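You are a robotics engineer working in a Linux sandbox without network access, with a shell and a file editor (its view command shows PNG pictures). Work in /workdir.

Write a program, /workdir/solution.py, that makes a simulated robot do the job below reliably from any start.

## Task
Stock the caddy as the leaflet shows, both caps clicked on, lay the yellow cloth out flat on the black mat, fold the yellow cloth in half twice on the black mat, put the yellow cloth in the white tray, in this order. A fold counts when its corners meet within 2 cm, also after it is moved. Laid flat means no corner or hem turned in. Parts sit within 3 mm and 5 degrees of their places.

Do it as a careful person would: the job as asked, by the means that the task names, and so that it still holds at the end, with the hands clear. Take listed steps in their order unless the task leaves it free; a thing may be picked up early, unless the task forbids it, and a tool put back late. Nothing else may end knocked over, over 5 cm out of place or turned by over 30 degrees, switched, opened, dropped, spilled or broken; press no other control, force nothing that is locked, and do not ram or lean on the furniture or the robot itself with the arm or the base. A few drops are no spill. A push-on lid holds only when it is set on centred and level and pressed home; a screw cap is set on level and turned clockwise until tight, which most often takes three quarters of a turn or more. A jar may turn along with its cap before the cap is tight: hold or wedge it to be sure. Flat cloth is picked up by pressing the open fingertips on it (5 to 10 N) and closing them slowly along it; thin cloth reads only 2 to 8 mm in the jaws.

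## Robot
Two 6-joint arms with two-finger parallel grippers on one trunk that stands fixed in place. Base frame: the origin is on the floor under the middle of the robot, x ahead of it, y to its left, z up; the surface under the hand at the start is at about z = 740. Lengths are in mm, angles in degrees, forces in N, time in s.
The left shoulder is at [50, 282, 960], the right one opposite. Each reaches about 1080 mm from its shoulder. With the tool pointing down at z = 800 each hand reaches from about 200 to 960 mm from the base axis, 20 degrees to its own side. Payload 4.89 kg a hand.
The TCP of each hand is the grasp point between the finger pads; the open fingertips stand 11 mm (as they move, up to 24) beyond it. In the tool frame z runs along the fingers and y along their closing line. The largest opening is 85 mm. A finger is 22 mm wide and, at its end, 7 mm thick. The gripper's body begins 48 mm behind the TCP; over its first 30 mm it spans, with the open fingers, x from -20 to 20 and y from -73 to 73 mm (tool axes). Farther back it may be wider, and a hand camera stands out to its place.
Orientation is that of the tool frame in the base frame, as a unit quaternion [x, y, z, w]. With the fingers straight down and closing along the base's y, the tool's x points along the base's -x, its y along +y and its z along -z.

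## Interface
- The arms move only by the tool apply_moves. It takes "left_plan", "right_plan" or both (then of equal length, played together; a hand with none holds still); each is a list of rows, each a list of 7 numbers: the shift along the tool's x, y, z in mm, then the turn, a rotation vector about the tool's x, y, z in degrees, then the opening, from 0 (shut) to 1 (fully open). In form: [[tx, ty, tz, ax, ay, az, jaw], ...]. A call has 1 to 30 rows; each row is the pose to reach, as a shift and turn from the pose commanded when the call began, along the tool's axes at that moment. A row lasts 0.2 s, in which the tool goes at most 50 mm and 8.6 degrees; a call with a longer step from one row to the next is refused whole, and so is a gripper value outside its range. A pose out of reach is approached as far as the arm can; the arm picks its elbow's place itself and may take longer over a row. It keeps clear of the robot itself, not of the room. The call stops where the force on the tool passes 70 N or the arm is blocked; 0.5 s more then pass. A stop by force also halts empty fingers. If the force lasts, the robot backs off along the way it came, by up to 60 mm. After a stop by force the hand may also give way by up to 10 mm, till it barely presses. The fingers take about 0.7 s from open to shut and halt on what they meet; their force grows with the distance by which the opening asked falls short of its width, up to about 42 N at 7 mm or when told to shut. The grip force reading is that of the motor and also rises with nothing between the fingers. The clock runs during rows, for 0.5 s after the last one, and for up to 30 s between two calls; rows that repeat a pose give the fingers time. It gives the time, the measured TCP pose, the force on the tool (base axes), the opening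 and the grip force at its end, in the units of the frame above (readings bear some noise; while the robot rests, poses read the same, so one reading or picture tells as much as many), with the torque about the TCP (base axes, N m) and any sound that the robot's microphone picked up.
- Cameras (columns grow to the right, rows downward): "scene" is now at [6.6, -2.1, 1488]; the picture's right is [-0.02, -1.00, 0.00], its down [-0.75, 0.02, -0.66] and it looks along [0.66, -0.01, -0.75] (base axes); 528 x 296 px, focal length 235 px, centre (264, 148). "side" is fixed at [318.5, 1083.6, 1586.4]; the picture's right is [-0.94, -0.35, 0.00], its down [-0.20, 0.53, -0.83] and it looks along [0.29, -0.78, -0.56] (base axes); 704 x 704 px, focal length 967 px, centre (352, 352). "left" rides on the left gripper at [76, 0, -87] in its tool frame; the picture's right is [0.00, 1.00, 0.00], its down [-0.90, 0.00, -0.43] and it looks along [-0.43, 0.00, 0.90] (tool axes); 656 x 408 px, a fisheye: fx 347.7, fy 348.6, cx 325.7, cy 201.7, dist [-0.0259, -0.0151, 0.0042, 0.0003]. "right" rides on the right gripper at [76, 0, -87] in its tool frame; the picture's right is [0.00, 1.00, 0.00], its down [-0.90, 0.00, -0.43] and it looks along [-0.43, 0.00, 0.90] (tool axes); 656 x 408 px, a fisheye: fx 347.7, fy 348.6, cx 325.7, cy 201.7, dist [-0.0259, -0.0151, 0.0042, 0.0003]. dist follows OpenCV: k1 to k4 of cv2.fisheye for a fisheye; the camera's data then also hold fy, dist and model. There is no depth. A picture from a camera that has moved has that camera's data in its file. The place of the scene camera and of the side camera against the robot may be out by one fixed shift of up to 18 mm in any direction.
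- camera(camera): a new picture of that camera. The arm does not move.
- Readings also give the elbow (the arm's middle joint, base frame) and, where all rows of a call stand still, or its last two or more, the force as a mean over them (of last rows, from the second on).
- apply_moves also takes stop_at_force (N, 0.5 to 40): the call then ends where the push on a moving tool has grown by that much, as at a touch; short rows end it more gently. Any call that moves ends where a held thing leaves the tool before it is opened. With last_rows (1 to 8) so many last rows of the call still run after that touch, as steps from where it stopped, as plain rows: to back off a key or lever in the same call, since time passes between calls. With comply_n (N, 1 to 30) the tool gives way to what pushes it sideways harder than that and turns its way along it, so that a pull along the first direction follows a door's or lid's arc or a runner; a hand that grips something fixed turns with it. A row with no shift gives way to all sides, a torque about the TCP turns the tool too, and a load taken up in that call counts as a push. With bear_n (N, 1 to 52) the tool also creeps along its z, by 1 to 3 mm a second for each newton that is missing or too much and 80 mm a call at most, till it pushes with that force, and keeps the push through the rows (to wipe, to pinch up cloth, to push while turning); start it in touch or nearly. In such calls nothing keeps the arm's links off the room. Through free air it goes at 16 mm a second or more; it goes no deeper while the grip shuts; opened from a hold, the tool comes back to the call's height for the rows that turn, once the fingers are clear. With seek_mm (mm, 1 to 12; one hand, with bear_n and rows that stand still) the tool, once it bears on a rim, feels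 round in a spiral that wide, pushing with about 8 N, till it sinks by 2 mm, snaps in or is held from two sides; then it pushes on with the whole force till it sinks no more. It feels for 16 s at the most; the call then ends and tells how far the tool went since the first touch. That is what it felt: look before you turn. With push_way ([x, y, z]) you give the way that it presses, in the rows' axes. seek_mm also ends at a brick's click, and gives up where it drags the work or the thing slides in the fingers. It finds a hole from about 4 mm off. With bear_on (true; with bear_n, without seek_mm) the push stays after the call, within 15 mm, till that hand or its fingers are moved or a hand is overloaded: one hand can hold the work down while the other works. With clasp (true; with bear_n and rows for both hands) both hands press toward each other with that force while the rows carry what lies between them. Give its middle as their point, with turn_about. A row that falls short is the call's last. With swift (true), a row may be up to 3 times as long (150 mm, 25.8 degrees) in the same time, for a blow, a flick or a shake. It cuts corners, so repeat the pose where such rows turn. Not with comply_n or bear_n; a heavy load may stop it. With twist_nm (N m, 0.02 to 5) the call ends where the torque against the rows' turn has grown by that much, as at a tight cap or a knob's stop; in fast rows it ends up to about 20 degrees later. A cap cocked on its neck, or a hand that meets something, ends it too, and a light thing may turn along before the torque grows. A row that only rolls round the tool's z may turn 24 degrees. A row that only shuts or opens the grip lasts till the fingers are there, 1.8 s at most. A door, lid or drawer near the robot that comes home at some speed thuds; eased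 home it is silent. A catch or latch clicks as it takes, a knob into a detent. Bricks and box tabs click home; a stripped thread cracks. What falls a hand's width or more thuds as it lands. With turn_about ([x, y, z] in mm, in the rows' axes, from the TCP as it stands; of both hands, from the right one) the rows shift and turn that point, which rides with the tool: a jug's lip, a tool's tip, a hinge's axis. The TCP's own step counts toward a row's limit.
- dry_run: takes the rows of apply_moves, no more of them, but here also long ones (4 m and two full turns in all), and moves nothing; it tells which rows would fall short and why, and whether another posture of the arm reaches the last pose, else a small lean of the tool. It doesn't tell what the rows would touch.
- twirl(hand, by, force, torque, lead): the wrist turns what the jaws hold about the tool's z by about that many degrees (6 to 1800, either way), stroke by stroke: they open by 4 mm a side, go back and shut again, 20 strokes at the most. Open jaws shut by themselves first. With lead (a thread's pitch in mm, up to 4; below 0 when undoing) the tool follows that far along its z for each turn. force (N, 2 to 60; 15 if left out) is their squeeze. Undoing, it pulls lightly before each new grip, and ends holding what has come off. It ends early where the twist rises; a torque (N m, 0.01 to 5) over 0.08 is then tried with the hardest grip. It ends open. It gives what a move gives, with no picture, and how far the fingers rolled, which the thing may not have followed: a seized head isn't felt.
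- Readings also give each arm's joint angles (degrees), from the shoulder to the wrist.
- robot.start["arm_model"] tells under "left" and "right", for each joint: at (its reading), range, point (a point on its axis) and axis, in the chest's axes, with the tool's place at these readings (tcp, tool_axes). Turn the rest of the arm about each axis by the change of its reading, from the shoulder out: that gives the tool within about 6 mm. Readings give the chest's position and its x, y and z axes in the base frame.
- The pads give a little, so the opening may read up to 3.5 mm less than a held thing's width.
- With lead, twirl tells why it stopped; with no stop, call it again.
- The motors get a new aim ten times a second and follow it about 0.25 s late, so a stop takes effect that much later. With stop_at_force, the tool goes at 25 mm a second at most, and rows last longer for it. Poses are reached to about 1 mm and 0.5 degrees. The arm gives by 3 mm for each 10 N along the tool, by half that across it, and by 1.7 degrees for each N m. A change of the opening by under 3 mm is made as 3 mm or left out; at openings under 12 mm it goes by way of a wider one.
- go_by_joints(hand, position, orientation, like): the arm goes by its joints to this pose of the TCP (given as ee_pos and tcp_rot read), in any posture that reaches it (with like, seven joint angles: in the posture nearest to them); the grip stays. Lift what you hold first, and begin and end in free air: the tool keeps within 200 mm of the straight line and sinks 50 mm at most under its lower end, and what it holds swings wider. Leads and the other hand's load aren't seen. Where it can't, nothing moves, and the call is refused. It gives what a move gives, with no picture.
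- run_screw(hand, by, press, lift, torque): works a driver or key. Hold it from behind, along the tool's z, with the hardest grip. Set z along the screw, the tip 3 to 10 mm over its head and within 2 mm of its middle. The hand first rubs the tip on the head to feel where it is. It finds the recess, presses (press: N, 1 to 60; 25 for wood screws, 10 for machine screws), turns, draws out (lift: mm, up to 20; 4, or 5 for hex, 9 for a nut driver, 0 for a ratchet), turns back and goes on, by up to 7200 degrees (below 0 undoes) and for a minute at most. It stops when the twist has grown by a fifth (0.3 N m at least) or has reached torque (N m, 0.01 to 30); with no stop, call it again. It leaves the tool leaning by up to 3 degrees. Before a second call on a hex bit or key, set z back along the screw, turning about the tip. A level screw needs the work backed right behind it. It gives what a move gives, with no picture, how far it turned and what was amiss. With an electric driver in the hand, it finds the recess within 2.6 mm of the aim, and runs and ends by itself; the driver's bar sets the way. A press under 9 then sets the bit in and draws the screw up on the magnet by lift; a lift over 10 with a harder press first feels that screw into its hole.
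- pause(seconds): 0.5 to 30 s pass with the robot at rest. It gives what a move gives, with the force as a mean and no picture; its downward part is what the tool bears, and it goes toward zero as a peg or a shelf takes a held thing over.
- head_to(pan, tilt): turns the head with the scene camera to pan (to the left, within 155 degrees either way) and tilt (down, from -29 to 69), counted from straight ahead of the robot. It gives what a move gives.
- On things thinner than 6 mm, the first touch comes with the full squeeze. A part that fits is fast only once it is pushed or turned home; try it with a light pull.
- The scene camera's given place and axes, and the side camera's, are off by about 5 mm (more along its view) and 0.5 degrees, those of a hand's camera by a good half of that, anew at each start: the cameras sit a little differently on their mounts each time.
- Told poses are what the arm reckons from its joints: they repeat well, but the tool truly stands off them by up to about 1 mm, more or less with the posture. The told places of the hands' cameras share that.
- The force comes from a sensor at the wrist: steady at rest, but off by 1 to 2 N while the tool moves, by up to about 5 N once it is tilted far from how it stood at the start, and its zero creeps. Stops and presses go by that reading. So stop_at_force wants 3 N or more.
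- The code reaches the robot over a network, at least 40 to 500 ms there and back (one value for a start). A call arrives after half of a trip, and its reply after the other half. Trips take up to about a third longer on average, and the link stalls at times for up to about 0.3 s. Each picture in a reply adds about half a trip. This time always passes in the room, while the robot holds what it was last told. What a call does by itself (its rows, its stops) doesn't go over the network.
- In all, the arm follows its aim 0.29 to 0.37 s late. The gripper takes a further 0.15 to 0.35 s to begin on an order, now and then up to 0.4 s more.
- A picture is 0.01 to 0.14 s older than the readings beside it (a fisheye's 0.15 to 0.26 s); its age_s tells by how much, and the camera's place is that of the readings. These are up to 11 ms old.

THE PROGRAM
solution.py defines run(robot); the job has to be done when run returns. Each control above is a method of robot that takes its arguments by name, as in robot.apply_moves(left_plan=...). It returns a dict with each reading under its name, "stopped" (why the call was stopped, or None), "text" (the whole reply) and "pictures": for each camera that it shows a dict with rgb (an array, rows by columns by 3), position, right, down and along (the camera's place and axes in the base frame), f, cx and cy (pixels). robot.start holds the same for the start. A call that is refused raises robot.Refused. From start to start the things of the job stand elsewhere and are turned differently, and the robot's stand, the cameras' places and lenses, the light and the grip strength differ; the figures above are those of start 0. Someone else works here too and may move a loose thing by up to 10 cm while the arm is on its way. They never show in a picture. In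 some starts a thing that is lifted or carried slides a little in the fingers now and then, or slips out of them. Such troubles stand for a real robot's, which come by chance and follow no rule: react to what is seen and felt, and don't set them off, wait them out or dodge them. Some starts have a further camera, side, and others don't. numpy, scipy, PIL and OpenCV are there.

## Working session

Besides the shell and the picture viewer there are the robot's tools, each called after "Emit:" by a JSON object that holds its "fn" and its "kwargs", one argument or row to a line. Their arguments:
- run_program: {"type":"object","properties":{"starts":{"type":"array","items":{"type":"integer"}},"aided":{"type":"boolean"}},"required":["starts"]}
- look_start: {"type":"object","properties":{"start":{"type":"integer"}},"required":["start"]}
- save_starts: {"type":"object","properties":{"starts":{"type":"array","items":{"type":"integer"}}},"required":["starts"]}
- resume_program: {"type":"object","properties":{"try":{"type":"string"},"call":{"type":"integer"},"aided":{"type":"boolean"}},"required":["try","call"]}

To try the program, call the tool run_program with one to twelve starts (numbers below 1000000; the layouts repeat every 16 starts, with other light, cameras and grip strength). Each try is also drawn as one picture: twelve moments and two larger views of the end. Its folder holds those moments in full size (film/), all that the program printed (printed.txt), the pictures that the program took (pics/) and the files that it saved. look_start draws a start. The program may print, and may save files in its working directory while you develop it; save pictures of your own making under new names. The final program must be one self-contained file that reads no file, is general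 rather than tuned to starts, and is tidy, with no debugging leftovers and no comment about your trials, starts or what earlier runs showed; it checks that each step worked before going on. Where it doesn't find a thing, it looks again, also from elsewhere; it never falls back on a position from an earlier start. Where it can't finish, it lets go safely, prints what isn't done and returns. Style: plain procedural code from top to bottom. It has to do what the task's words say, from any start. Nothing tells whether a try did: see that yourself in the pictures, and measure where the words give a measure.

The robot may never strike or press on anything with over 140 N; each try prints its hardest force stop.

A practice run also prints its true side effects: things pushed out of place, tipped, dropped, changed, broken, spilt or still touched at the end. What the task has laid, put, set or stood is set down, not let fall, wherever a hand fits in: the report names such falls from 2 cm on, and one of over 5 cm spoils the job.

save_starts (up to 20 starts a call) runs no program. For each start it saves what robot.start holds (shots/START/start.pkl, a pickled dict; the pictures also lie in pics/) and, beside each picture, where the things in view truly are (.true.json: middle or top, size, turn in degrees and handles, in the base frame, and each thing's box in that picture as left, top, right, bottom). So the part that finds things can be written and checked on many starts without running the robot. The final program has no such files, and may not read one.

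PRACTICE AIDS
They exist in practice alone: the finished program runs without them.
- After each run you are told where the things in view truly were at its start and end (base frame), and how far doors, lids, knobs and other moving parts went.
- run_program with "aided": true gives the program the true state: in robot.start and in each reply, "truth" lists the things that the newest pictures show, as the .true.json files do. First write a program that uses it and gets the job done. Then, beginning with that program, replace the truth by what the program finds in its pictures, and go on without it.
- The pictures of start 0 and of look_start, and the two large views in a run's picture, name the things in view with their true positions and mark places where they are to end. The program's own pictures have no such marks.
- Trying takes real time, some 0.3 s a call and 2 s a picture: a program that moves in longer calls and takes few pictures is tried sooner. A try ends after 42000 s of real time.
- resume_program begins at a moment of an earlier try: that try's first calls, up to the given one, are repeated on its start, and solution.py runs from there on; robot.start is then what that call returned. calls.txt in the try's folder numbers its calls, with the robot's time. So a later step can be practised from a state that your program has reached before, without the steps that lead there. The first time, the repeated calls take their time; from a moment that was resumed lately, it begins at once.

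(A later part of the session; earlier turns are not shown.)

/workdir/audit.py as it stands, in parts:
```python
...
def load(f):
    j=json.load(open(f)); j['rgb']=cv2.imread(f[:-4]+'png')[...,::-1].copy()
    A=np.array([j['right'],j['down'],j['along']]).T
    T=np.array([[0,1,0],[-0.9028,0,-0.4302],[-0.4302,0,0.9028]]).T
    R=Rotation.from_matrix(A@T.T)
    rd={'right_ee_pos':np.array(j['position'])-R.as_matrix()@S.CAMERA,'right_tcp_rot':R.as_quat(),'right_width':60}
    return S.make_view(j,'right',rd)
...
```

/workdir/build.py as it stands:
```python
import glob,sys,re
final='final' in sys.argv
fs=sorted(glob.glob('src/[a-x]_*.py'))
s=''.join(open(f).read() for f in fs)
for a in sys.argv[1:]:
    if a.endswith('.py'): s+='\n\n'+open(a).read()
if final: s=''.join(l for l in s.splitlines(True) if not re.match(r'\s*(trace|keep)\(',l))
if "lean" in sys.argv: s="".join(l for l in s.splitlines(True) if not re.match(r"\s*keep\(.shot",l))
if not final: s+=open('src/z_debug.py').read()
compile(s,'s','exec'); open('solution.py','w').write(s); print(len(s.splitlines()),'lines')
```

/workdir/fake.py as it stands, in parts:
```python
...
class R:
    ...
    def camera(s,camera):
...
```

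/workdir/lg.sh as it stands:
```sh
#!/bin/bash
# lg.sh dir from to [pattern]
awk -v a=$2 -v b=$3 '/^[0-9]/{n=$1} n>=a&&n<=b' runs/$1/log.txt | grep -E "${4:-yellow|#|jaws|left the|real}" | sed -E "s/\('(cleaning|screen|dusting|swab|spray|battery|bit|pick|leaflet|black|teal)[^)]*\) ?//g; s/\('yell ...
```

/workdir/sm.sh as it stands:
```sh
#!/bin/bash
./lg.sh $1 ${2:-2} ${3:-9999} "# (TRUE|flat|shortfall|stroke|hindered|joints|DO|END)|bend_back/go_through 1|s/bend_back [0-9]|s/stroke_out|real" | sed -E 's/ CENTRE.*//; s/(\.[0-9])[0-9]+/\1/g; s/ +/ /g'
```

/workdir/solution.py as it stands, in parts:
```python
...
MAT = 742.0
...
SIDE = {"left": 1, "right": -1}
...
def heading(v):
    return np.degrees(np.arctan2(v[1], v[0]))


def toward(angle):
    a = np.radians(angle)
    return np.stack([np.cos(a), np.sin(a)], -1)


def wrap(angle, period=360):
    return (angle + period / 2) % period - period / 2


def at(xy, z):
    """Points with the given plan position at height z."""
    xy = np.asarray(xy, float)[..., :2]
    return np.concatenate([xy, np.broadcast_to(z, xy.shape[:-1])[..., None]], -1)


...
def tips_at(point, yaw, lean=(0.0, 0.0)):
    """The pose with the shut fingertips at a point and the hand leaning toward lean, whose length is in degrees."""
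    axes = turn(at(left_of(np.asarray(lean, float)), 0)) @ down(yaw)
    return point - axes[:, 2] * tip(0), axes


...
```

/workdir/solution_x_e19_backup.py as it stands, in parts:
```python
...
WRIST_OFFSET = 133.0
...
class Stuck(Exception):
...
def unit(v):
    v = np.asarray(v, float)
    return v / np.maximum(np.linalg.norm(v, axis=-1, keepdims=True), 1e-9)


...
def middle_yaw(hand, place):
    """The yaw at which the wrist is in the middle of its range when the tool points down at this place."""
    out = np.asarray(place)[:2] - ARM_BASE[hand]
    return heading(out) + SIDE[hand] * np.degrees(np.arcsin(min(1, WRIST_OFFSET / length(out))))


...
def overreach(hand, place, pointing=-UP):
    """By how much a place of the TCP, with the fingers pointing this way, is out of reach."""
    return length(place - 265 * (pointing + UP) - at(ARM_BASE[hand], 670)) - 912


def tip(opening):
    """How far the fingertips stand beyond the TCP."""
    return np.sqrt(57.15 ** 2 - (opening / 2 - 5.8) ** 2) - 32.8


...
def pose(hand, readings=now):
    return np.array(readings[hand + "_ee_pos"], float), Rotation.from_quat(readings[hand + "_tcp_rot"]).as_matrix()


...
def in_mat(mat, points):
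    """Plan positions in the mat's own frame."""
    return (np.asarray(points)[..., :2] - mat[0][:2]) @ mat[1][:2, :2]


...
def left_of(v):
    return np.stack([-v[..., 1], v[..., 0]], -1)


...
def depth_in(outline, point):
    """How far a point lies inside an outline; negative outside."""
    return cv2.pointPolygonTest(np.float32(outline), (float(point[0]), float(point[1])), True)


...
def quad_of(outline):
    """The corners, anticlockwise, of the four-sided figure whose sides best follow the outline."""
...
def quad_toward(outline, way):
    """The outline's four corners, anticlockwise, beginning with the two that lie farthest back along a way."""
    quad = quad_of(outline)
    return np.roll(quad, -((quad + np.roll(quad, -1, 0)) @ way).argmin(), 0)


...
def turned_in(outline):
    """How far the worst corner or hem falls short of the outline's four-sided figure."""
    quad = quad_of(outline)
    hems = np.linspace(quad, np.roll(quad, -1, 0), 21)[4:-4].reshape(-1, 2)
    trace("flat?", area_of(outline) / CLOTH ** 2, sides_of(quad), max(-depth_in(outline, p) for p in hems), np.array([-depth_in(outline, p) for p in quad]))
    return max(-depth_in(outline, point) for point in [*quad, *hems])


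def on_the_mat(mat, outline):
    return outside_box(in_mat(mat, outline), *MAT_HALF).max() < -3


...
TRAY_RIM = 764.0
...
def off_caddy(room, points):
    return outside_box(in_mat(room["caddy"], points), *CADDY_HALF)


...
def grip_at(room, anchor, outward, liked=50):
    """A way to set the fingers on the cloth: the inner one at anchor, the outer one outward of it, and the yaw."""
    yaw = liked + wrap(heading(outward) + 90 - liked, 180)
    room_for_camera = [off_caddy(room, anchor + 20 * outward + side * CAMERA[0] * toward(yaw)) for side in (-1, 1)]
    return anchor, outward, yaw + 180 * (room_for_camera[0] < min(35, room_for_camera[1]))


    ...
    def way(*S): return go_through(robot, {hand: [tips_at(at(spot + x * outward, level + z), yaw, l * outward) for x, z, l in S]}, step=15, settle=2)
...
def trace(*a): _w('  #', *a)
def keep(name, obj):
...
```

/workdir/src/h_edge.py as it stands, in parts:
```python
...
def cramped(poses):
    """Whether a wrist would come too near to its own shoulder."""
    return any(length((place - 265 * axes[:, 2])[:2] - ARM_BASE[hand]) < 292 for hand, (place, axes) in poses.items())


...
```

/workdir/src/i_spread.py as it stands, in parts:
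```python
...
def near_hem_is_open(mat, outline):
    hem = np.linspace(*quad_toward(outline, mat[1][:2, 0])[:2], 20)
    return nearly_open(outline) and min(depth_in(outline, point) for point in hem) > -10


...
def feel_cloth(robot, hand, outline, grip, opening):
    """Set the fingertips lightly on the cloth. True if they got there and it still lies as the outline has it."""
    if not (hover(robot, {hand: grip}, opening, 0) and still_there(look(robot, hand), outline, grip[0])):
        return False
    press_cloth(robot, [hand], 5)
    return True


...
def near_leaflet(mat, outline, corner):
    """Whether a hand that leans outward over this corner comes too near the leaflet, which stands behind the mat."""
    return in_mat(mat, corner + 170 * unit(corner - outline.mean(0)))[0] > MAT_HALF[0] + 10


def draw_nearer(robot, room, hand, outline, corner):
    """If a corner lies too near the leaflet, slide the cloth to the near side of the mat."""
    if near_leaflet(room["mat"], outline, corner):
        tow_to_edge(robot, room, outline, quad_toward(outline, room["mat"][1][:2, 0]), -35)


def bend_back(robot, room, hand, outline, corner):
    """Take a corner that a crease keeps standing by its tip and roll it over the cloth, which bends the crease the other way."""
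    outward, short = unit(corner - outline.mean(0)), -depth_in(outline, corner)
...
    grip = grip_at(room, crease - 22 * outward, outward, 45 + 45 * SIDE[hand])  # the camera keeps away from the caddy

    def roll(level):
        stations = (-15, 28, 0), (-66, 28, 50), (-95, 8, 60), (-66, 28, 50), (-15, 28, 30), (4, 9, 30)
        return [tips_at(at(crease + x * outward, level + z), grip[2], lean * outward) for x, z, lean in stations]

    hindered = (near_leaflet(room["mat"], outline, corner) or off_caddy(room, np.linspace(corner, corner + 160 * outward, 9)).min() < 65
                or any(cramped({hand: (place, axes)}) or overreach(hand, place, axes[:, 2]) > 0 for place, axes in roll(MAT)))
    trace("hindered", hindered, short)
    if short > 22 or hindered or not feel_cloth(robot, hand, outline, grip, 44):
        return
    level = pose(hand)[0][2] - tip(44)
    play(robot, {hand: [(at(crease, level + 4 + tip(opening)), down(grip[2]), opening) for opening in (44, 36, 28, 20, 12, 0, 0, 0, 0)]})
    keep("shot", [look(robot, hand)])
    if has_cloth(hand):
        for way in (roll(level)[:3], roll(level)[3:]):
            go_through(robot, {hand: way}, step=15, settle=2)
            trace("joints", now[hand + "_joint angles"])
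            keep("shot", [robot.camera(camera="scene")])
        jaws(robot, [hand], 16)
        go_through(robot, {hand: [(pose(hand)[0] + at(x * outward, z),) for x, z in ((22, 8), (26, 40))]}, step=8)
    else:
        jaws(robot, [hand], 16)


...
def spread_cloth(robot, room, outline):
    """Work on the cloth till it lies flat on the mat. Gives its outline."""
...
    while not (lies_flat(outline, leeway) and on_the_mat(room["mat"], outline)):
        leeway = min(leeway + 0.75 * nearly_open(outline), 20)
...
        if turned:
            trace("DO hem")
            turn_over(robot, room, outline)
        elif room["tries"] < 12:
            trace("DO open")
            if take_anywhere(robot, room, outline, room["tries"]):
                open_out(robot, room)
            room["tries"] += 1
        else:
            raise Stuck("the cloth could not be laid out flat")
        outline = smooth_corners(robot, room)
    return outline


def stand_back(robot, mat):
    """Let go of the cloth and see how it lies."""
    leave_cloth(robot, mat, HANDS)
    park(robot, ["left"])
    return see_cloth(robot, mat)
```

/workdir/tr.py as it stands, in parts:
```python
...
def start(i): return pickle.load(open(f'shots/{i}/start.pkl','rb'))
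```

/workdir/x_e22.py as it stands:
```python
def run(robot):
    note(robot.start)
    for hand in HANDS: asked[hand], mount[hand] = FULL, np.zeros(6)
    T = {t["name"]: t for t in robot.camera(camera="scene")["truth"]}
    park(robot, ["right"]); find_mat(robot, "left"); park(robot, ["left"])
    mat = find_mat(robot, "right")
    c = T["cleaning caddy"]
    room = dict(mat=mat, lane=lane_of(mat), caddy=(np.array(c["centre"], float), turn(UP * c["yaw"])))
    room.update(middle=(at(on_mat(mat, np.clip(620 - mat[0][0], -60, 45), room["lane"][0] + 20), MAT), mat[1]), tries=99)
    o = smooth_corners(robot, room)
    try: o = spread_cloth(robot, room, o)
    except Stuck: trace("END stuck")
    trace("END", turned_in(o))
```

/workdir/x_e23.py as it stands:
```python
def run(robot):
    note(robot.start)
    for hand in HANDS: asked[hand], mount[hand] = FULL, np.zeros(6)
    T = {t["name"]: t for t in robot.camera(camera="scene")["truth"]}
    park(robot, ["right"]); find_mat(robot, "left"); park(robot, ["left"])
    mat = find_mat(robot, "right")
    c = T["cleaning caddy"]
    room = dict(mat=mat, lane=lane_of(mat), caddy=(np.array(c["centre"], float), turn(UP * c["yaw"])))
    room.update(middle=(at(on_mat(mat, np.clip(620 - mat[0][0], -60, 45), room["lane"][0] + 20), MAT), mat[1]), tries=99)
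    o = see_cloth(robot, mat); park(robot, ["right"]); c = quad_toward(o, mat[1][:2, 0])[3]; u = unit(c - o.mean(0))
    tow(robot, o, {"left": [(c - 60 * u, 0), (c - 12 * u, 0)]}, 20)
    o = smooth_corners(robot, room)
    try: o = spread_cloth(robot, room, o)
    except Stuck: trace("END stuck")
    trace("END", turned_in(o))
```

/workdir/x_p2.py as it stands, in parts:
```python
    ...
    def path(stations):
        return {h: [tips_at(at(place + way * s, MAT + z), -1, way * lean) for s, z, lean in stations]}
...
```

```bash
cd /workdir && grep -A8 "^80 " runs/171_start402/log.txt | cut -c1-200; cat kin.py | head -40; python3 - <<'EOF'
import pickle,numpy as np
np.set_printoptions(precision=1,suppress=True)
m=pickle.load(open('shots/0/start.pkl','rb'))['arm_model']['right']
for k in ('at','point','axis','tcp'): print(k,np.array(m[k]).tolist())
EOF
```

```text
80 bend_back/go_through 13 t1022 8s r [556.9, -108.4, 767.4] F[-1, 1, 2] w1.7 g40 row 13 (right hand): the arm was blocked (forearm on something o 
  # joints [6.6, 56.0, 0.0, 131.8, 242.1, 60.9, 71.0]
81 CAM scene smooth_corners/bend_back ('yellow cloth', [[507, 125, 743], [798, 104, 743], [783, -188, 743], [564, -102, 761]], 0.93, 761.0)
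82 bend_back/go_through 9 t1025 6s r [489.8, -166.9, 773.0] F[0, 1, 2] w1.7 g40  
  # joints [6.5, 30.1, 0.0, 142.3, 198.1, 73.6, 59.3]
83 CAM scene smooth_corners/bend_back ('yellow cloth', [[506, 125, 743], [798, 103, 743], [782, -189, 743], [494, -163, 762]], 1.0, 762.0)
84 bend_back/jaws 1 t1027 3s r [489.8, -166.8, 773.0] F[0, 1, 2] w15.7 g0  
85 bend_back/go_through 7 t1029 2s r [470.1, -183.9, 812.6] F[0, 0, 1] w15.7 g0  
86 rise/go_through 5 t1031 1s r [470.2, -183.7, 900.5] F[-1, 1, 1] w15.7 g0  
import numpy as np, pickle
from scipy.spatial.transform import Rotation as Rot
ST=pickle.load(open('/workdir/shots/0/start.pkl','rb'))
AM=ST['arm_model']; CH=np.array(ST['chest position'])
J=[0,1,3,4,5,6]
def fk(h,q):
    m=AM[h]; R=np.eye(3); t=np.zeros(3); pts=[]; axes=[]
    for k,j in enumerate(J):
        p=R@np.array(m['point'][j])+t; a=R@np.array(m['axis'][j]); a/=np.linalg.norm(a)
        pts.append(p+CH); axes.append(a)
        D=Rot.from_rotvec(a*np.radians(q[k]-m['at'][j])).as_matrix()
        R=D@R; t=D@(t-p)+p
    return R@np.array(m['tcp'])+t+CH, R@np.array(m['tool_axes']).T, np.array(pts), np.array(axes)
def ik(h,p,R,q0=None,it=40):
    q=np.array([AM[h]['at'][j] for j in J]) if q0 is None else np.array(q0,float)
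    for _ in range(it):
        tp,tR,pts,ax=fk(h,q)
        e=np.r_[p-tp,200*Rot.from_matrix(R@tR.T).as_rotvec()]
        if np.linalg.norm(e)<0.2: break
        Jm=np.vstack([np.cross(ax,tp-pts).T,200*ax.T])
        dq=np.degrees(np.linalg.solve(Jm.T@Jm+100*np.eye(6),Jm.T@e))
        q+=dq*min(1,15/np.abs(dq).max())
    return q,np.linalg.norm(e)
def path(h,poses,q=None,n=10):
    q=np.array([AM[h]['at'][j] for j in J]) if q is None else q
    for p,R in poses:
        p0,R0,_,_=fk(h,q); w=Rot.from_matrix(R0.T@R).as_rotvec()
        for k in range(1,n+1):
            q,e=ik(h,p0+(np.array(p)-p0)*k/n,R0@Rot.from_rotvec(w*k/n).as_matrix(),q)
    return q,e
def aim(az,dip,roll=0):
    # fingers point to azimuth az, dip degrees below level; roll 0: camera underneath (as from tool-down pitched forward); 180: camera above
    return Rot.from_euler('z',az,degrees=True).as_matrix()@Rot.from_euler('y',-(90-dip),degrees=True).as_matrix()@np.diag([-1.,1,-1])@Rot.from_euler('z',roll,degrees=True).as_matrix()
if __name__=='__main__':
    np.set_printoptions(precision=0,suppress=True,linewidth=200)
    for p in ([550,0,1300],[500,-50,1300],[550,-50,1250],[600,-100,1280],[500,0,1350],[700,150,760],[850,150,760]):
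        q,e=path('right',[(p,aim(0,90))]); print('right hold',p,q,round(e,1))
    for az in (0,-30,-50,-70,-90):
      for dip in (0,30):
        for roll in (0,90,-90):
at [-12.06, 15.96, 0.0, 93.55, 109.54, 89.97, -12.02]
point [[60.0, -420.0, 0.0], [88.8, -285.0, 0.0], [88.8, -285.0, 0.0], [175.8, -437.6, 408.6], [537.1, -514.7, 277.7], [563.6, -390.5, 277.7], [661.5, -411.4, 177.8]]
axis [[0.0, 0.0, 1.0], [0.2089, 0.9779, 0.0], [0.0, 0.0, 0.0], [0.2089, 0.9779, 0.0], [-0.2089, -0.9779, 0.0], [-0.9779, 0.2089, -0.0006], [0.0007, 0.0004, -1.0]]
tcp [661.6, -411.3, 35.7]
```

```bash
cd /workdir && ls runs/171_start402/pics | grep scene; python3 - <<'EOF'
import glob,cv2,numpy as np
fs=sorted(glob.glob('runs/171_start402/pics/*scene.png'))[-4:]
ims=[cv2.resize(cv2.imread(f),None,fx=1.3,fy=1.3,interpolation=cv2.INTER_CUBIC) for f in (fs[0],fs[2])]
cv2.imwrite('v/a.png',np.hstack(ims))
EOF
```

```text
384_scene.json
384_scene.png
467_scene.json
467_scene.png
469_scene.json
469_scene.png
552_scene.json
552_scene.png
554_scene.json
554_scene.png
```

View /workdir/v/a.png

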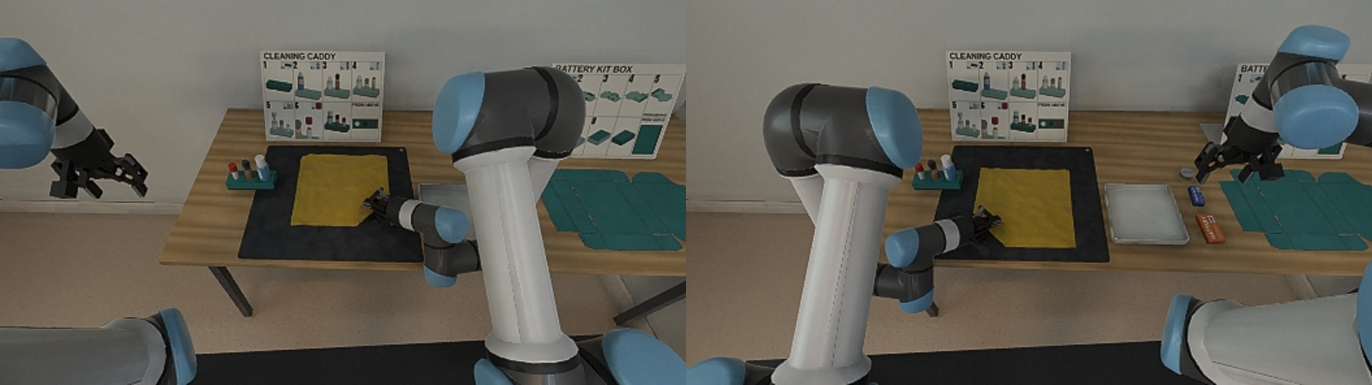

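```bash
cd /workdir && cat > t40.py <<'EOF'
import numpy as np, kin
import solution as S
from solution import *
np.set_printoptions(precision=0,suppress=True,linewidth=200)
for n,q in (('blocked',[6.6,56,131.8,242.1,60.9,71]),('311',[-4.5,56.5,135.5,239.5,48.5,59]),('1035',[11.5,56.5,129.5,240.5,61.5,71])):
    print(n,kin.fk('right',q)[2][3:].ravel())
for hand,corner in (('right',(490,-167)),('right',(455,-200)),('right',(480,-90)),('left',(480,100)),('left',(480,200))):
  for dirn in (45,65,80):
    out=[]
    for lean,z in ((60,8),(60,35),(50,8),(45,8)):
        o=toward(SIDE[hand]*(180-dirn)); crease=np.array(corner)-17*o; l=45+45*SIDE[hand]; yaw=l+wrap(heading(o)+90-l,180)
        P=[tips_at(at(crease+u*o,MAT+zz),yaw,l*o) for u,zz,l in ((-15,28,0),(-95,z,lean))]
        q,e=kin.path(hand,P); p=kin.fk(hand,q)[2]; out.append('%s'%p[3])
    print(hand,corner,dirn,*out)
EOF
python3 t40.py
```

```text
blocked [ 356. -379.  809.  342. -252.  809.  465. -189.  839.]
311 [ 333. -434.  811.  343. -308.  811.  470. -251.  834.]
1035 [ 366. -351.  805.  340. -226.  805.  458. -154.  835.]
right (490, -167) 45 [ 359. -383.  803.] [ 359. -383.  830.] [ 372. -368.  852.] [ 381. -359.  875.]
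right (490, -167) 65 [ 365. -404.  822.] [ 365. -404.  849.] [ 377. -384.  870.] [ 386. -373.  891.]
right (490, -167) 80 [ 375. -411.  853.] [ 375. -411.  880.] [ 387. -391.  894.] [ 394. -378.  912.]
right (455, -200) 45 [ 309. -411.  805.] [ 309. -411.  832.] [ 324. -396.  854.] [ 334. -388.  877.]
right (455, -200) 65 [ 313. -429.  830.] [ 313. -429.  857.] [ 328. -411.  875.] [ 338. -400.  896.]
right (455, -200) 80 [ 325. -435.  867.] [ 325. -435.  894.] [ 339. -416.  902.] [ 347. -405.  918.]
right (480, -90) 45 [ 382. -311.  799.] [ 382. -311.  826.] [ 392. -297.  848.] [ 400. -289.  871.]
right (480, -90) 65 [ 392. -336.  810.] [ 392. -336.  837.] [ 400. -317.  860.] [ 406. -305.  882.]
right (480, -90) 80 [ 400. -347.  831.] [ 400. -347.  858.] [ 408. -326.  877.] [ 413. -312.  898.]
left (480, 100) 45 [378. 321. 800.] [378. 321. 827.] [389. 307. 848.] [397. 298. 871.]
left (480, 100) 65 [387. 346. 811.] [387. 346. 838.] [396. 326. 861.] [403. 314. 883.]
left (480, 100) 80 [395. 356. 833.] [395. 356. 860.] [404. 334. 879.] [410. 321. 900.]
left (480, 200) 45 [334. 411. 805.] [334. 411. 832.] [348. 396. 855.] [358. 387. 877.]
left (480, 200) 65 [338. 429. 829.] [338. 429. 856.] [353. 411. 876.] [363. 400. 896.]
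left (480, 200) 80 [351. 436. 867.] [351. 436. 894.] [364. 416. 902.] [372. 405. 919.]
```

```bash
cd /workdir && python3 - <<'EOF'
p='src/i_spread.py'; s=open(p).read()
a=s.index('def bend_back'); b=s.index('    level = pose(hand)[0][2] - tip(44)')
new='''def forearm_end(hand, place, axes):
    """Where the forearm meets the wrist in this pose of the tool."""
    wrist = place - 242 * axes[:, 2]
    across = at(left_of(toward(middle_yaw(hand, wrist))), 0)
    return wrist + 100 * unit(np.cross(across, axes[:, 2])) + WRIST_OFFSET * SIDE[hand] * across


def arm_fits(room, hand, place, axes):
    """Whether the arm reaches this pose with its forearm clear of the table, the tray and the caddy."""
    end = forearm_end(hand, place, axes)
    lowest = TRAY_RIM + 76 + 80 * (off_caddy(room, end[:2]) < 90)
    return end[2] > lowest and overreach(hand, place, axes[:, 2]) < 0 and not cramped({hand: (place, axes)})


def bend_back(robot, room, hand, outline, corner):
    """Take a corner that a crease keeps standing by its tip and roll it over the cloth, which bends the crease the other way."""
    outward, short = unit(corner - outline.mean(0)), -depth_in(outline, corner)
    crease = corner - max(short + 3, 17) * outward
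    grip = grip_at(room, crease - 22 * outward, outward, 45 + 45 * SIDE[hand])  # the camera keeps away from the caddy

    def roll(level, steepest):
        stations = (-15, 28, 0), (-66, 28, 45), (-95, 6, steepest), (-66, 28, 45), (-15, 28, 33), (4, 9, 33)
        return [tips_at(at(crease + x * outward, level + z), grip[2], lean * outward) for x, z, lean in stations]

    leans = [lean for lean in range(46, 61) if all(arm_fits(room, hand, *goal) for goal in roll(MAT, lean))]
    hemmed_in = near_leaflet(room["mat"], outline, corner) or off_caddy(room, np.linspace(corner, corner + 160 * outward, 9)).min() < 65
    trace("hindered", hemmed_in, leans[-1:], short)
    if short > 22 or hemmed_in or not leans or not feel_cloth(robot, hand, outline, grip, 44):
        return
'''
s=s[:a]+new+s[b:]
s=s.replace("        for way in (roll(level)[:3], roll(level)[3:]):","        goals = roll(level, leans[-1])\n        for way in (goals[:3], goals[3:]):")
s=s.replace('''            keep("shot", [robot.camera(camera="scene")])\n''','''            trace("joints", forearm_end(hand, *pose(hand)))\n''')
open(p,'w').write(s)
EOF
python3 build.py x_e23.py
```

```text
1956 lines
```

Emit:
{"fn": "resume_program", "kwargs": {
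  "try": "156_start402",
  "call": 334,
  "aided": true
}}

```text
start 402: the program ran to its end; ended at 1232 s after 180 calls; force stops 0; side effects: none; picture: runs/172_start402/film.png
truly, at the start (base frame, mm): cleaning caddy middle [677.0, 258.0, 758.0], turned 86.0 degrees; screen spray middle [513.0, 321.0, 792.0], turned 173.0 degrees; dusting brush middle [488.0, 430.0, 787.0], turned -172.0 degrees; swab tube middle [534.0, 393.0, 773.0], turned 75.0 degrees; spray cap middle [438.0, 427.0, 754.0], turned 144.0 degrees; swab tube top middle [859.0, 337.0, 750.0], turned -33.0 degrees; yellow cloth middle [823.0, -295.0, 760.0], its own corners [[805.0, -305.0, 741.0], [910.0, -273.0, 742.0], [814.0, -351.0, 761.0], [718.0, -346.0, 741.0]], 20% lying open; black mat top [618.0, -2.0, 742.0], turned -94.0 degrees; white tray top [523.0, -361.0, 744.0], turned -94.0 degrees; white tray middle [523.0, -361.0, 752.0], turned -94.0 degrees; pick tin middle [676.0, -552.0, 748.0], turned -94.0 degrees; bit packet middle [581.0, -545.0, 748.0], turned -8.0 degrees; battery packet middle [461.0, -537.0, 748.0], turned -1.0 degrees; teal kit box inner wall middle [547.0, -667.0, 741.0], turned to -0.0 degrees (shut 90.0, open 0.0)
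truly, at the end (base frame, mm): cleaning caddy middle [677.0, 258.0, 758.0], turned 86.0 degrees; screen spray middle [674.0, 213.0, 800.0], turned 173.0 degrees; dusting brush middle [677.0, 260.0, 794.0], turned 117.0 degrees; swab tube middle [681.0, 304.0, 780.0], turned 75.0 degrees; spray cap middle [674.0, 214.0, 843.0], turned 145.0 degrees; swab tube top middle [681.0, 305.0, 813.0], turned -32.0 degrees; yellow cloth middle [614.0, -47.0, 743.0], its own corners [[773.0, 91.0, 748.0], [479.0, 112.0, 745.0], [456.0, -184.0, 743.0], [751.0, -204.0, 743.0]], 99% lying open; black mat top [618.0, -2.0, 742.0], turned -94.0 degrees; white tray top [523.0, -361.0, 744.0], turned -94.0 degrees; battery packet middle [461.0, -537.0, 748.0], turned -1.0 degrees; white tray middle [523.0, -361.0, 752.0], turned -94.0 degrees; bit packet middle [581.0, -545.0, 748.0], turned -8.0 degrees; teal kit box inner wall middle [547.0, -667.0, 741.0], turned to -0.0 degrees (shut 90.0, open 0.0); pick tin middle [676.0, -552.0, 748.0], turned -94.0 degrees; teal kit box right front ear middle [416.0, -717.0, 741.0], turned to -0.0 degrees (shut 90.0, open 0.0); teal kit box wall top middle [545.0, -696.0, 741.0], turned to -0.0 degrees (shut 90.0, open 0.0)
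truly, parts that move: teal kit box inner wall turns from 90 (shut) to 0 (open) degrees: -0 at the start, -0 to -0 on the way, -0 at the end; teal kit box right front ear turns from 90 (shut) to 0 (open) degrees: -0 at the start, -0 to -0 on the way, -0 at the end; teal kit box wall top turns from 90 (shut) to 0 (open) degrees: -0 at the start, -0 to -0 on the way, -0 at the end; teal kit box front wall turns from 90 (shut) to 0 (open) degrees: -0 at the start, -0 to -0 on the way, -0 at the end; teal kit box left front ear turns from 90 (shut) to 0 (open) degrees: -0 at the start, -0 to -0 on the way, -0 at the end
```

```bash
cd /workdir && ./sm.sh 172_start402 | grep -v "flat?\|# stroke" | awk '!(/TRUE/ && $0==t) {print} /TRUE/{t=$0}'
```

```text
 # TRUE [[475,101,743],[765,75,743],[750,-215,743],[470,-176,754]] 0.9 754.0
 # TRUE [[506,125,743],[797,104,743],[783,-187,743],[503,-156,754]] 0.9 754.0
 # shortfall left [507.2 125.4] 3.4
 # shortfall right [ 489.4 -167.0] 14.4
 # TRUE [[506,125,743],[797,104,743],[783,-187,743],[498,-160,758]] 0.9 758.0
 # shortfall right [ 488.9 -166.8] 14.2
 # shortfall right [ 488.8 -167.1 ] 14.1
 # hindered False [51] 9.5
78 smooth_corners/bend_back 9 t1018 7s r [501,-156,770] F[1,0,1] w1.7 g40 
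80 bend_back/go_through 12 t1022 9s r [558,-106,765] F[-2,0,4] w1.7 g40 
 # joints [8,49,0,132,227,65,68]
 # joints [ 369.2 -372.2 845.3]
81 bend_back/go_through 10 t1025 5s r [489,-166,771] F[0,1,2] w1.7 g40 
 # joints [5,32,0,143,204,71,59]
 # joints [ 315.0 -393.6 927.1]
 # TRUE [[506,125,743],[797,104,743],[783,-188,743],[491,-168,748]] 1.0 751.0
 # shortfall right [ 784.4 -187.4] 3.1
 # shortfall left [802.8 106.8] 4.0
 # DO hem
 # TRUE [[368,135,728],[655,113,743],[640,-178,743],[346,-156,740]] 0.9 752.0
 # TRUE [[777,83,748],[495,91,763],[460,-190,743],[754,-205,743]] 0.9 763.0
 # shortfall left [481.3 104.7] 18.4
 # TRUE [[775,87,748],[487,100,761],[459,-188,743],[754,-205,743]] 1.0 761.0
 # shortfall left [479.8 107.8 ] 18.2
 # shortfall left [479.8 107.6] 16.5
 # hindered False [51] 11.2
159 smooth_corners/bend_back 9 t1191 7s l [490,95,769] F[0,0,0] w1.7 g40 
161 bend_back/go_through 12 t1195 10s l [541,37,765] F[-4,1,5] w1.7 g40 
 # joints [15,49,0,128,224,65,67]
 # joints [386.7 326.2 844.2]
162 bend_back/go_through 10 t1198 7s l [480,108,771] F[-2,0,1] w1.7 g40 
 # joints [12,33,0,139,200,71,58]
 # joints [336.9 356.7 927.7]
 # TRUE [[773,91,748],[479,112,745],[456,-184,743],[751,-204,743]] 0.9 749.0
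 # shortfall right [ 456.3 -184.7] 2.6
 # shortfall right [ 752.3 -204.1] 4.2
 # shortfall left [772.6 90.9] 4.0
 # END 3.8
real time 419.7
```

```bash
cd /workdir && python3 - <<'EOF'
p='src/i_spread.py'; s=open(p).read()
s=s.replace("mat[1][:2, 0])[:2], 20)\n","mat[1][:2, 0])[:2], 20)[1:-1]\n")
open(p,'w').write(s)
s=open('x_e22.py').read()
s+='''    c = quad_toward(o, mat[1][:2, 0])[3]
    draw_nearer(robot, room, "left", o, c + [100, 0])
    o = stand_back(robot, mat); trace("END", turned_in(o), on_the_mat(mat, o), in_mat(mat, quad_of(o)))
'''
open('x_e24.py','w').write(s)
EOF
grep -n "20)\[1:-1\]" src/i_spread.py; python3 build.py x_e24.py
```

```text
213:    hem = np.linspace(*quad_toward(outline, mat[1][:2, 0])[:2], 20)[1:-1]
1957 lines
```

Emit:
{"fn": "resume_program", "kwargs": {
  "try": "127_start311",
  "call": 285,
  "aided": true
}}

```text
start 311: the program ran to its end; ended at 907 s after 133 calls; force stops 0; side effects: none; picture: runs/173_start311/film.png
truly, at the start (base frame, mm): cleaning caddy middle [762.0, 356.0, 756.0], turned -176.0 degrees; screen spray middle [602.0, 297.0, 792.0], turned -162.0 degrees; dusting brush middle [596.0, 376.0, 787.0], turned -50.0 degrees; swab tube middle [529.0, 302.0, 773.0], turned -17.0 degrees; spray cap middle [476.0, 247.0, 754.0], turned -140.0 degrees; swab tube top middle [539.0, 361.0, 750.0], turned 76.0 degrees; yellow cloth middle [883.0, -337.0, 763.0], its own corners [[873.0, -345.0, 741.0], [982.0, -318.0, 742.0], [879.0, -392.0, 774.0], [778.0, -367.0, 741.0]], 23% lying open; black mat top [697.0, -37.0, 742.0], turned -90.0 degrees; white tray top [626.0, -402.0, 744.0], turned -90.0 degrees; white tray middle [626.0, -402.0, 752.0], turned -90.0 degrees
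truly, at the end (base frame, mm): cleaning caddy middle [763.0, 356.0, 756.0], turned -176.0 degrees; screen spray middle [810.0, 359.0, 797.0], turned -121.0 degrees; dusting brush middle [761.0, 355.0, 793.0], turned -50.0 degrees; swab tube middle [716.0, 352.0, 779.0], turned -17.0 degrees; spray cap middle [810.0, 359.0, 840.0], turned -133.0 degrees; swab tube top middle [716.0, 352.0, 813.0], turned 78.0 degrees; yellow cloth middle [621.0, -74.0, 744.0], its own corners [[474.0, -222.0, 749.0], [767.0, -221.0, 744.0], [767.0, 74.0, 743.0], [478.0, 71.0, 750.0]], 98% lying open; black mat top [697.0, -37.0, 742.0], turned -90.0 degrees; white tray top [626.0, -402.0, 744.0], turned -90.0 degrees; leaflet middle [1052.0, 12.0, 873.0], turned -90.0 degrees
truly, parts that move: teal kit box right front ear turns from 90 (shut) to 0 (open) degrees: -0 at the start, -0 to -0 on the way, -0 at the end; teal kit box inner wall turns from 90 (shut) to 0 (open) degrees: -0 at the start, -0 to -0 on the way, -0 at the end; teal kit box wall top turns from 90 (shut) to 0 (open) degrees: -0 at the start, -0 to -0 on the way, -0 at the end; teal kit box left front ear turns from 90 (shut) to 0 (open) degrees: -0 at the start, -0 to -0 on the way, -0 at the end
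```

```bash
cd /workdir && ./sm.sh 173_start311 | grep -v "flat?\|# stroke\|joints" | awk '!(/TRUE/ && $0==t) {print} /TRUE/{t=$0}'; grep -c "blocked" runs/173_start311/log.txt
```

```text
 # TRUE [[778,-242,743],[481,-232,743],[482,59,743],[761,37,743]] 0.9 751.0
 # shortfall left [484.4 59. ] 2.4
 # shortfall right [ 484.6 -230.2] 1.8
 # shortfall right [ 778.4 -242.4] 1.6
 # shortfall left [778.5 51.8] 6.8
 # DO hem
 # TRUE [[730,-240,744],[435,-230,732],[438,61,733],[714,36,743]] 0.9 751.0
 # TRUE [[490,-242,747],[786,-233,745],[785,58,743],[505,40,760]] 0.9 760.0
 # shortfall left [486.7 52.5] 14.8
 # TRUE [[473,-226,748],[769,-221,745],[768,73,743],[485,59,762]] 0.9 762.0
 # shortfall left [472.4 69.7] 15.2
 # shortfall left [472.4 69.7] 15.5
 # hindered False [51] 10.1
102 smooth_corners/bend_back 9 t846 6s l [484,57,769] F[0,-1,0] w1.6 g26 
104 bend_back/go_through 12 t849 11s l [537,4,765] F[1,1,4] w1.6 g26 
105 bend_back/go_through 10 t852 8s l [473,70,770] F[2,0,1] w1.6 g26 
 # TRUE [[470,-224,747],[767,-221,744],[767,74,743],[473,72,750]] 1.0 750.0
 # shortfall right [ 764.1 -219.1] 1.8
 # shortfall left [767.4 74.8] 2.9
 # END stuck
 # END 14.9
 # TRUE [[474,-222,749],[767,-221,744],[767,74,743],[478,71,750]] 0.9 750.0
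 # END 5.4 True [[-220.1 -185.2] [ 69.1 -181.1] [ 70.8 112.7] [-220.7 111.7]]
real time 311.9
0
```

```bash
cd /workdir && python3 - <<'EOF'
p='src/i_spread.py'; s=open(p).read()
s=s.replace("range(46, 61)","range(46, 56)")
s=s.replace("turned, leeway = False, 9.5","turns, leeway = 0, 9.5")
s=s.replace('''        turned = not turned and near_hem_is_open(room["mat"], outline)
        if turned:
''','''        turns = turns + 1 if turns < 2 and near_hem_is_open(room["mat"], outline) else 0
        if turns:
''')
s=s.replace('''    """Work on the cloth till it lies flat on the mat. Gives its outline."""''','''    """Work on the cloth till it lies flat on the mat. If nearly so, it is turned over before it is opened afresh. Gives its outline."""''')
s=s.replace("leeway + 0.75 * nearly_open","leeway + 0.6 * nearly_open")
open(p,'w').write(s)
EOF
python3 build.py final && cp solution.py solution_174.py && cp -r src src_old14 && sed -n '/^def nearly_open/,/^def stand_back/p' solution.py; python3 -m pyflakes solution.py 2>&1 | head
```

```text
1839 lines
def nearly_open(outline):
    return area_of(outline) > 0.8 * CLOTH ** 2 and sides_of(quad_of(outline)).min() > CLOTH - 25


def near_hem_is_open(mat, outline):
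    hem = np.linspace(*quad_toward(outline, mat[1][:2, 0])[:2], 20)[1:-1]
    return nearly_open(outline) and min(depth_in(outline, point) for point in hem) > -10


def turn_over(robot, room, outline):
    """Take the cloth by its near hem and lay it down away from the robot. What was tucked under then lies on top."""
    far = CLOTH / 2
    stations = [(-far - 65, 310), (-far - 65, 290), (far - 95, 45, -15), (far - 20, 11, -15)]
    if (take_at_edge(robot, room, outline) is not None and hang_between(robot, room["middle"], BACK_TO_BACK)
            and carry_between(robot, room["middle"], span_now() + SLACK, BACK_TO_BACK, stations, ease=3, settle=1)):
        jaws(robot, HANDS, 45)


def shortfall(robot, hand, corner):
    """How far a corner falls short, seen from close beside it. From there a tip that stands up looks short too."""
    view = look_from(robot, hand, at(corner + [10, 150 * SIDE[hand]], 1000), 0, 12)
    part, _ = trace_outline([view], corner - 110, corner + 110)
    return 0 if part is None else -depth_in(part, min(quad_of(part), key=lambda point: length(point - corner)))


def feel_cloth(robot, hand, outline, grip, opening):
    """Set the fingertips lightly on the cloth. True if they got there and it still lies as the outline has it."""
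    if not (hover(robot, {hand: grip}, opening, 0) and still_there(look(robot, hand), outline, grip[0])):
        return False
    press_cloth(robot, [hand], 5)
    return True


def stroke_out(robot, room, hand, outline, corner):
    """If a corner may be turned over, sweep the fingertips close over the cloth toward it."""
    outward, short = unit(corner - outline.mean(0)), -depth_in(outline, corner)
    grip = grip_at(room, corner - (38 + 2 * short) * outward - 7 * left_of(outward), left_of(outward), 0)
    if short > 11 and feel_cloth(robot, hand, outline, grip, 14):
        shift(robot, hand, 5.5 * UP)
        shift(robot, hand, at((28 + 2 * short) * outward, 0), step=5, stop_at_force=5)


def near_leaflet(mat, outline, corner):
    """Whether a hand that leans outward over this corner comes too near the leaflet, which stands behind the mat."""
    return in_mat(mat, corner + 170 * unit(corner - outline.mean(0)))[0] > MAT_HALF[0] + 10


def draw_nearer(robot, room, hand, outline, corner):
    """If a corner lies too near the leaflet, slide the cloth to the near side of the mat."""
    if near_leaflet(room["mat"], outline, corner):
        tow_to_edge(robot, room, outline, quad_toward(outline, room["mat"][1][:2, 0]), -35)


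def forearm_end(hand, place, axes):
    """Where the forearm meets the wrist in this pose of the tool."""
    wrist = place - 242 * axes[:, 2]
    across = at(left_of(toward(middle_yaw(hand, wrist))), 0)
    return wrist + 100 * unit(np.cross(across, axes[:, 2])) + WRIST_OFFSET * SIDE[hand] * across


def arm_fits(room, hand, place, axes):
    """Whether the arm reaches this pose with its forearm clear of the table, the tray and the caddy."""
    end = forearm_end(hand, place, axes)
    lowest = TRAY_RIM + 76 + 80 * (off_caddy(room, end[:2]) < 90)
    return end[2] > lowest and overreach(hand, place, axes[:, 2]) < 0 and not cramped({hand: (place, axes)})


def bend_back(robot, room, hand, outline, corner):
    """Take a corner that a crease keeps standing by its tip and roll it over the cloth, which bends the crease the other way."""
    outward, short = unit(corner - outline.mean(0)), -depth_in(outline, corner)
    crease = corner - max(short + 3, 17) * outward
    grip = grip_at(room, crease - 22 * outward, outward, 45 + 45 * SIDE[hand])  # the camera keeps away from the caddy

    def roll(level, steepest):
        stations = (-15, 28, 0), (-66, 28, 45), (-95, 6, steepest), (-66, 28, 45), (-15, 28, 33), (4, 9, 33)
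        return [tips_at(at(crease + x * outward, level + z), grip[2], lean * outward) for x, z, lean in stations]

    leans = [lean for lean in range(46, 56) if all(arm_fits(room, hand, *goal) for goal in roll(MAT, lean))]
    hemmed_in = near_leaflet(room["mat"], outline, corner) or off_caddy(room, np.linspace(corner, corner + 160 * outward, 9)).min() < 65
    if short > 22 or hemmed_in or not leans or not feel_cloth(robot, hand, outline, grip, 44):
        return
    level = pose(hand)[0][2] - tip(44)
    play(robot, {hand: [(at(crease, level + 4 + tip(opening)), down(grip[2]), opening) for opening in (44, 36, 28, 20, 12, 0, 0, 0, 0)]})
    if has_cloth(hand):
        goals = roll(level, leans[-1])
        for way in (goals[:3], goals[3:]):
            go_through(robot, {hand: way}, step=15, settle=2)
        jaws(robot, [hand], 16)
        go_through(robot, {hand: [(pose(hand)[0] + at(x * outward, z),) for x, z in ((22, 8), (26, 40))]}, step=8)
    else:
        jaws(robot, [hand], 16)


def smooth_corners(robot, room):
    """Let go of the cloth and, if it lies nearly open, see to the corners that fall short. Gives its outline."""
    mat = room["mat"]
    outline = stand_back(robot, mat)
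    for k, (hand, other) in enumerate((HANDS, HANDS[::-1], HANDS[::-1], HANDS)):
        for remedy in (stroke_out, draw_nearer, bend_back):
            corner = quad_toward(outline, mat[1][:2, 0])[k]
            if not (nearly_open(outline) and on_the_mat(mat, corner)):
                break
            park(robot, [other])
            if not 7 < shortfall(robot, hand, corner) < 45:
                break
            remedy(robot, room, hand, outline, corner)
            outline = stand_back(robot, mat)
    park(robot, ["left"])
    return outline


def spread_cloth(robot, room, outline):
    """Work on the cloth till it lies flat on the mat. If nearly so, it is turned over before it is opened afresh. Gives its outline."""
    turns, leeway = 0, 9.5
    while not (lies_flat(outline, leeway) and on_the_mat(room["mat"], outline)):
        leeway = min(leeway + 0.6 * nearly_open(outline), 20)
        turns = turns + 1 if turns < 2 and near_hem_is_open(room["mat"], outline) else 0
        if turns:
            turn_over(robot, room, outline)
        elif room["tries"] < 12:
            if take_anywhere(robot, room, outline, room["tries"]):
                open_out(robot, room)
            room["tries"] += 1
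        else:
            raise Stuck("the cloth could not be laid out flat")
        outline = smooth_corners(robot, room)
    return outline


def stand_back(robot, mat):
python3.13: No module named pyflakes
```

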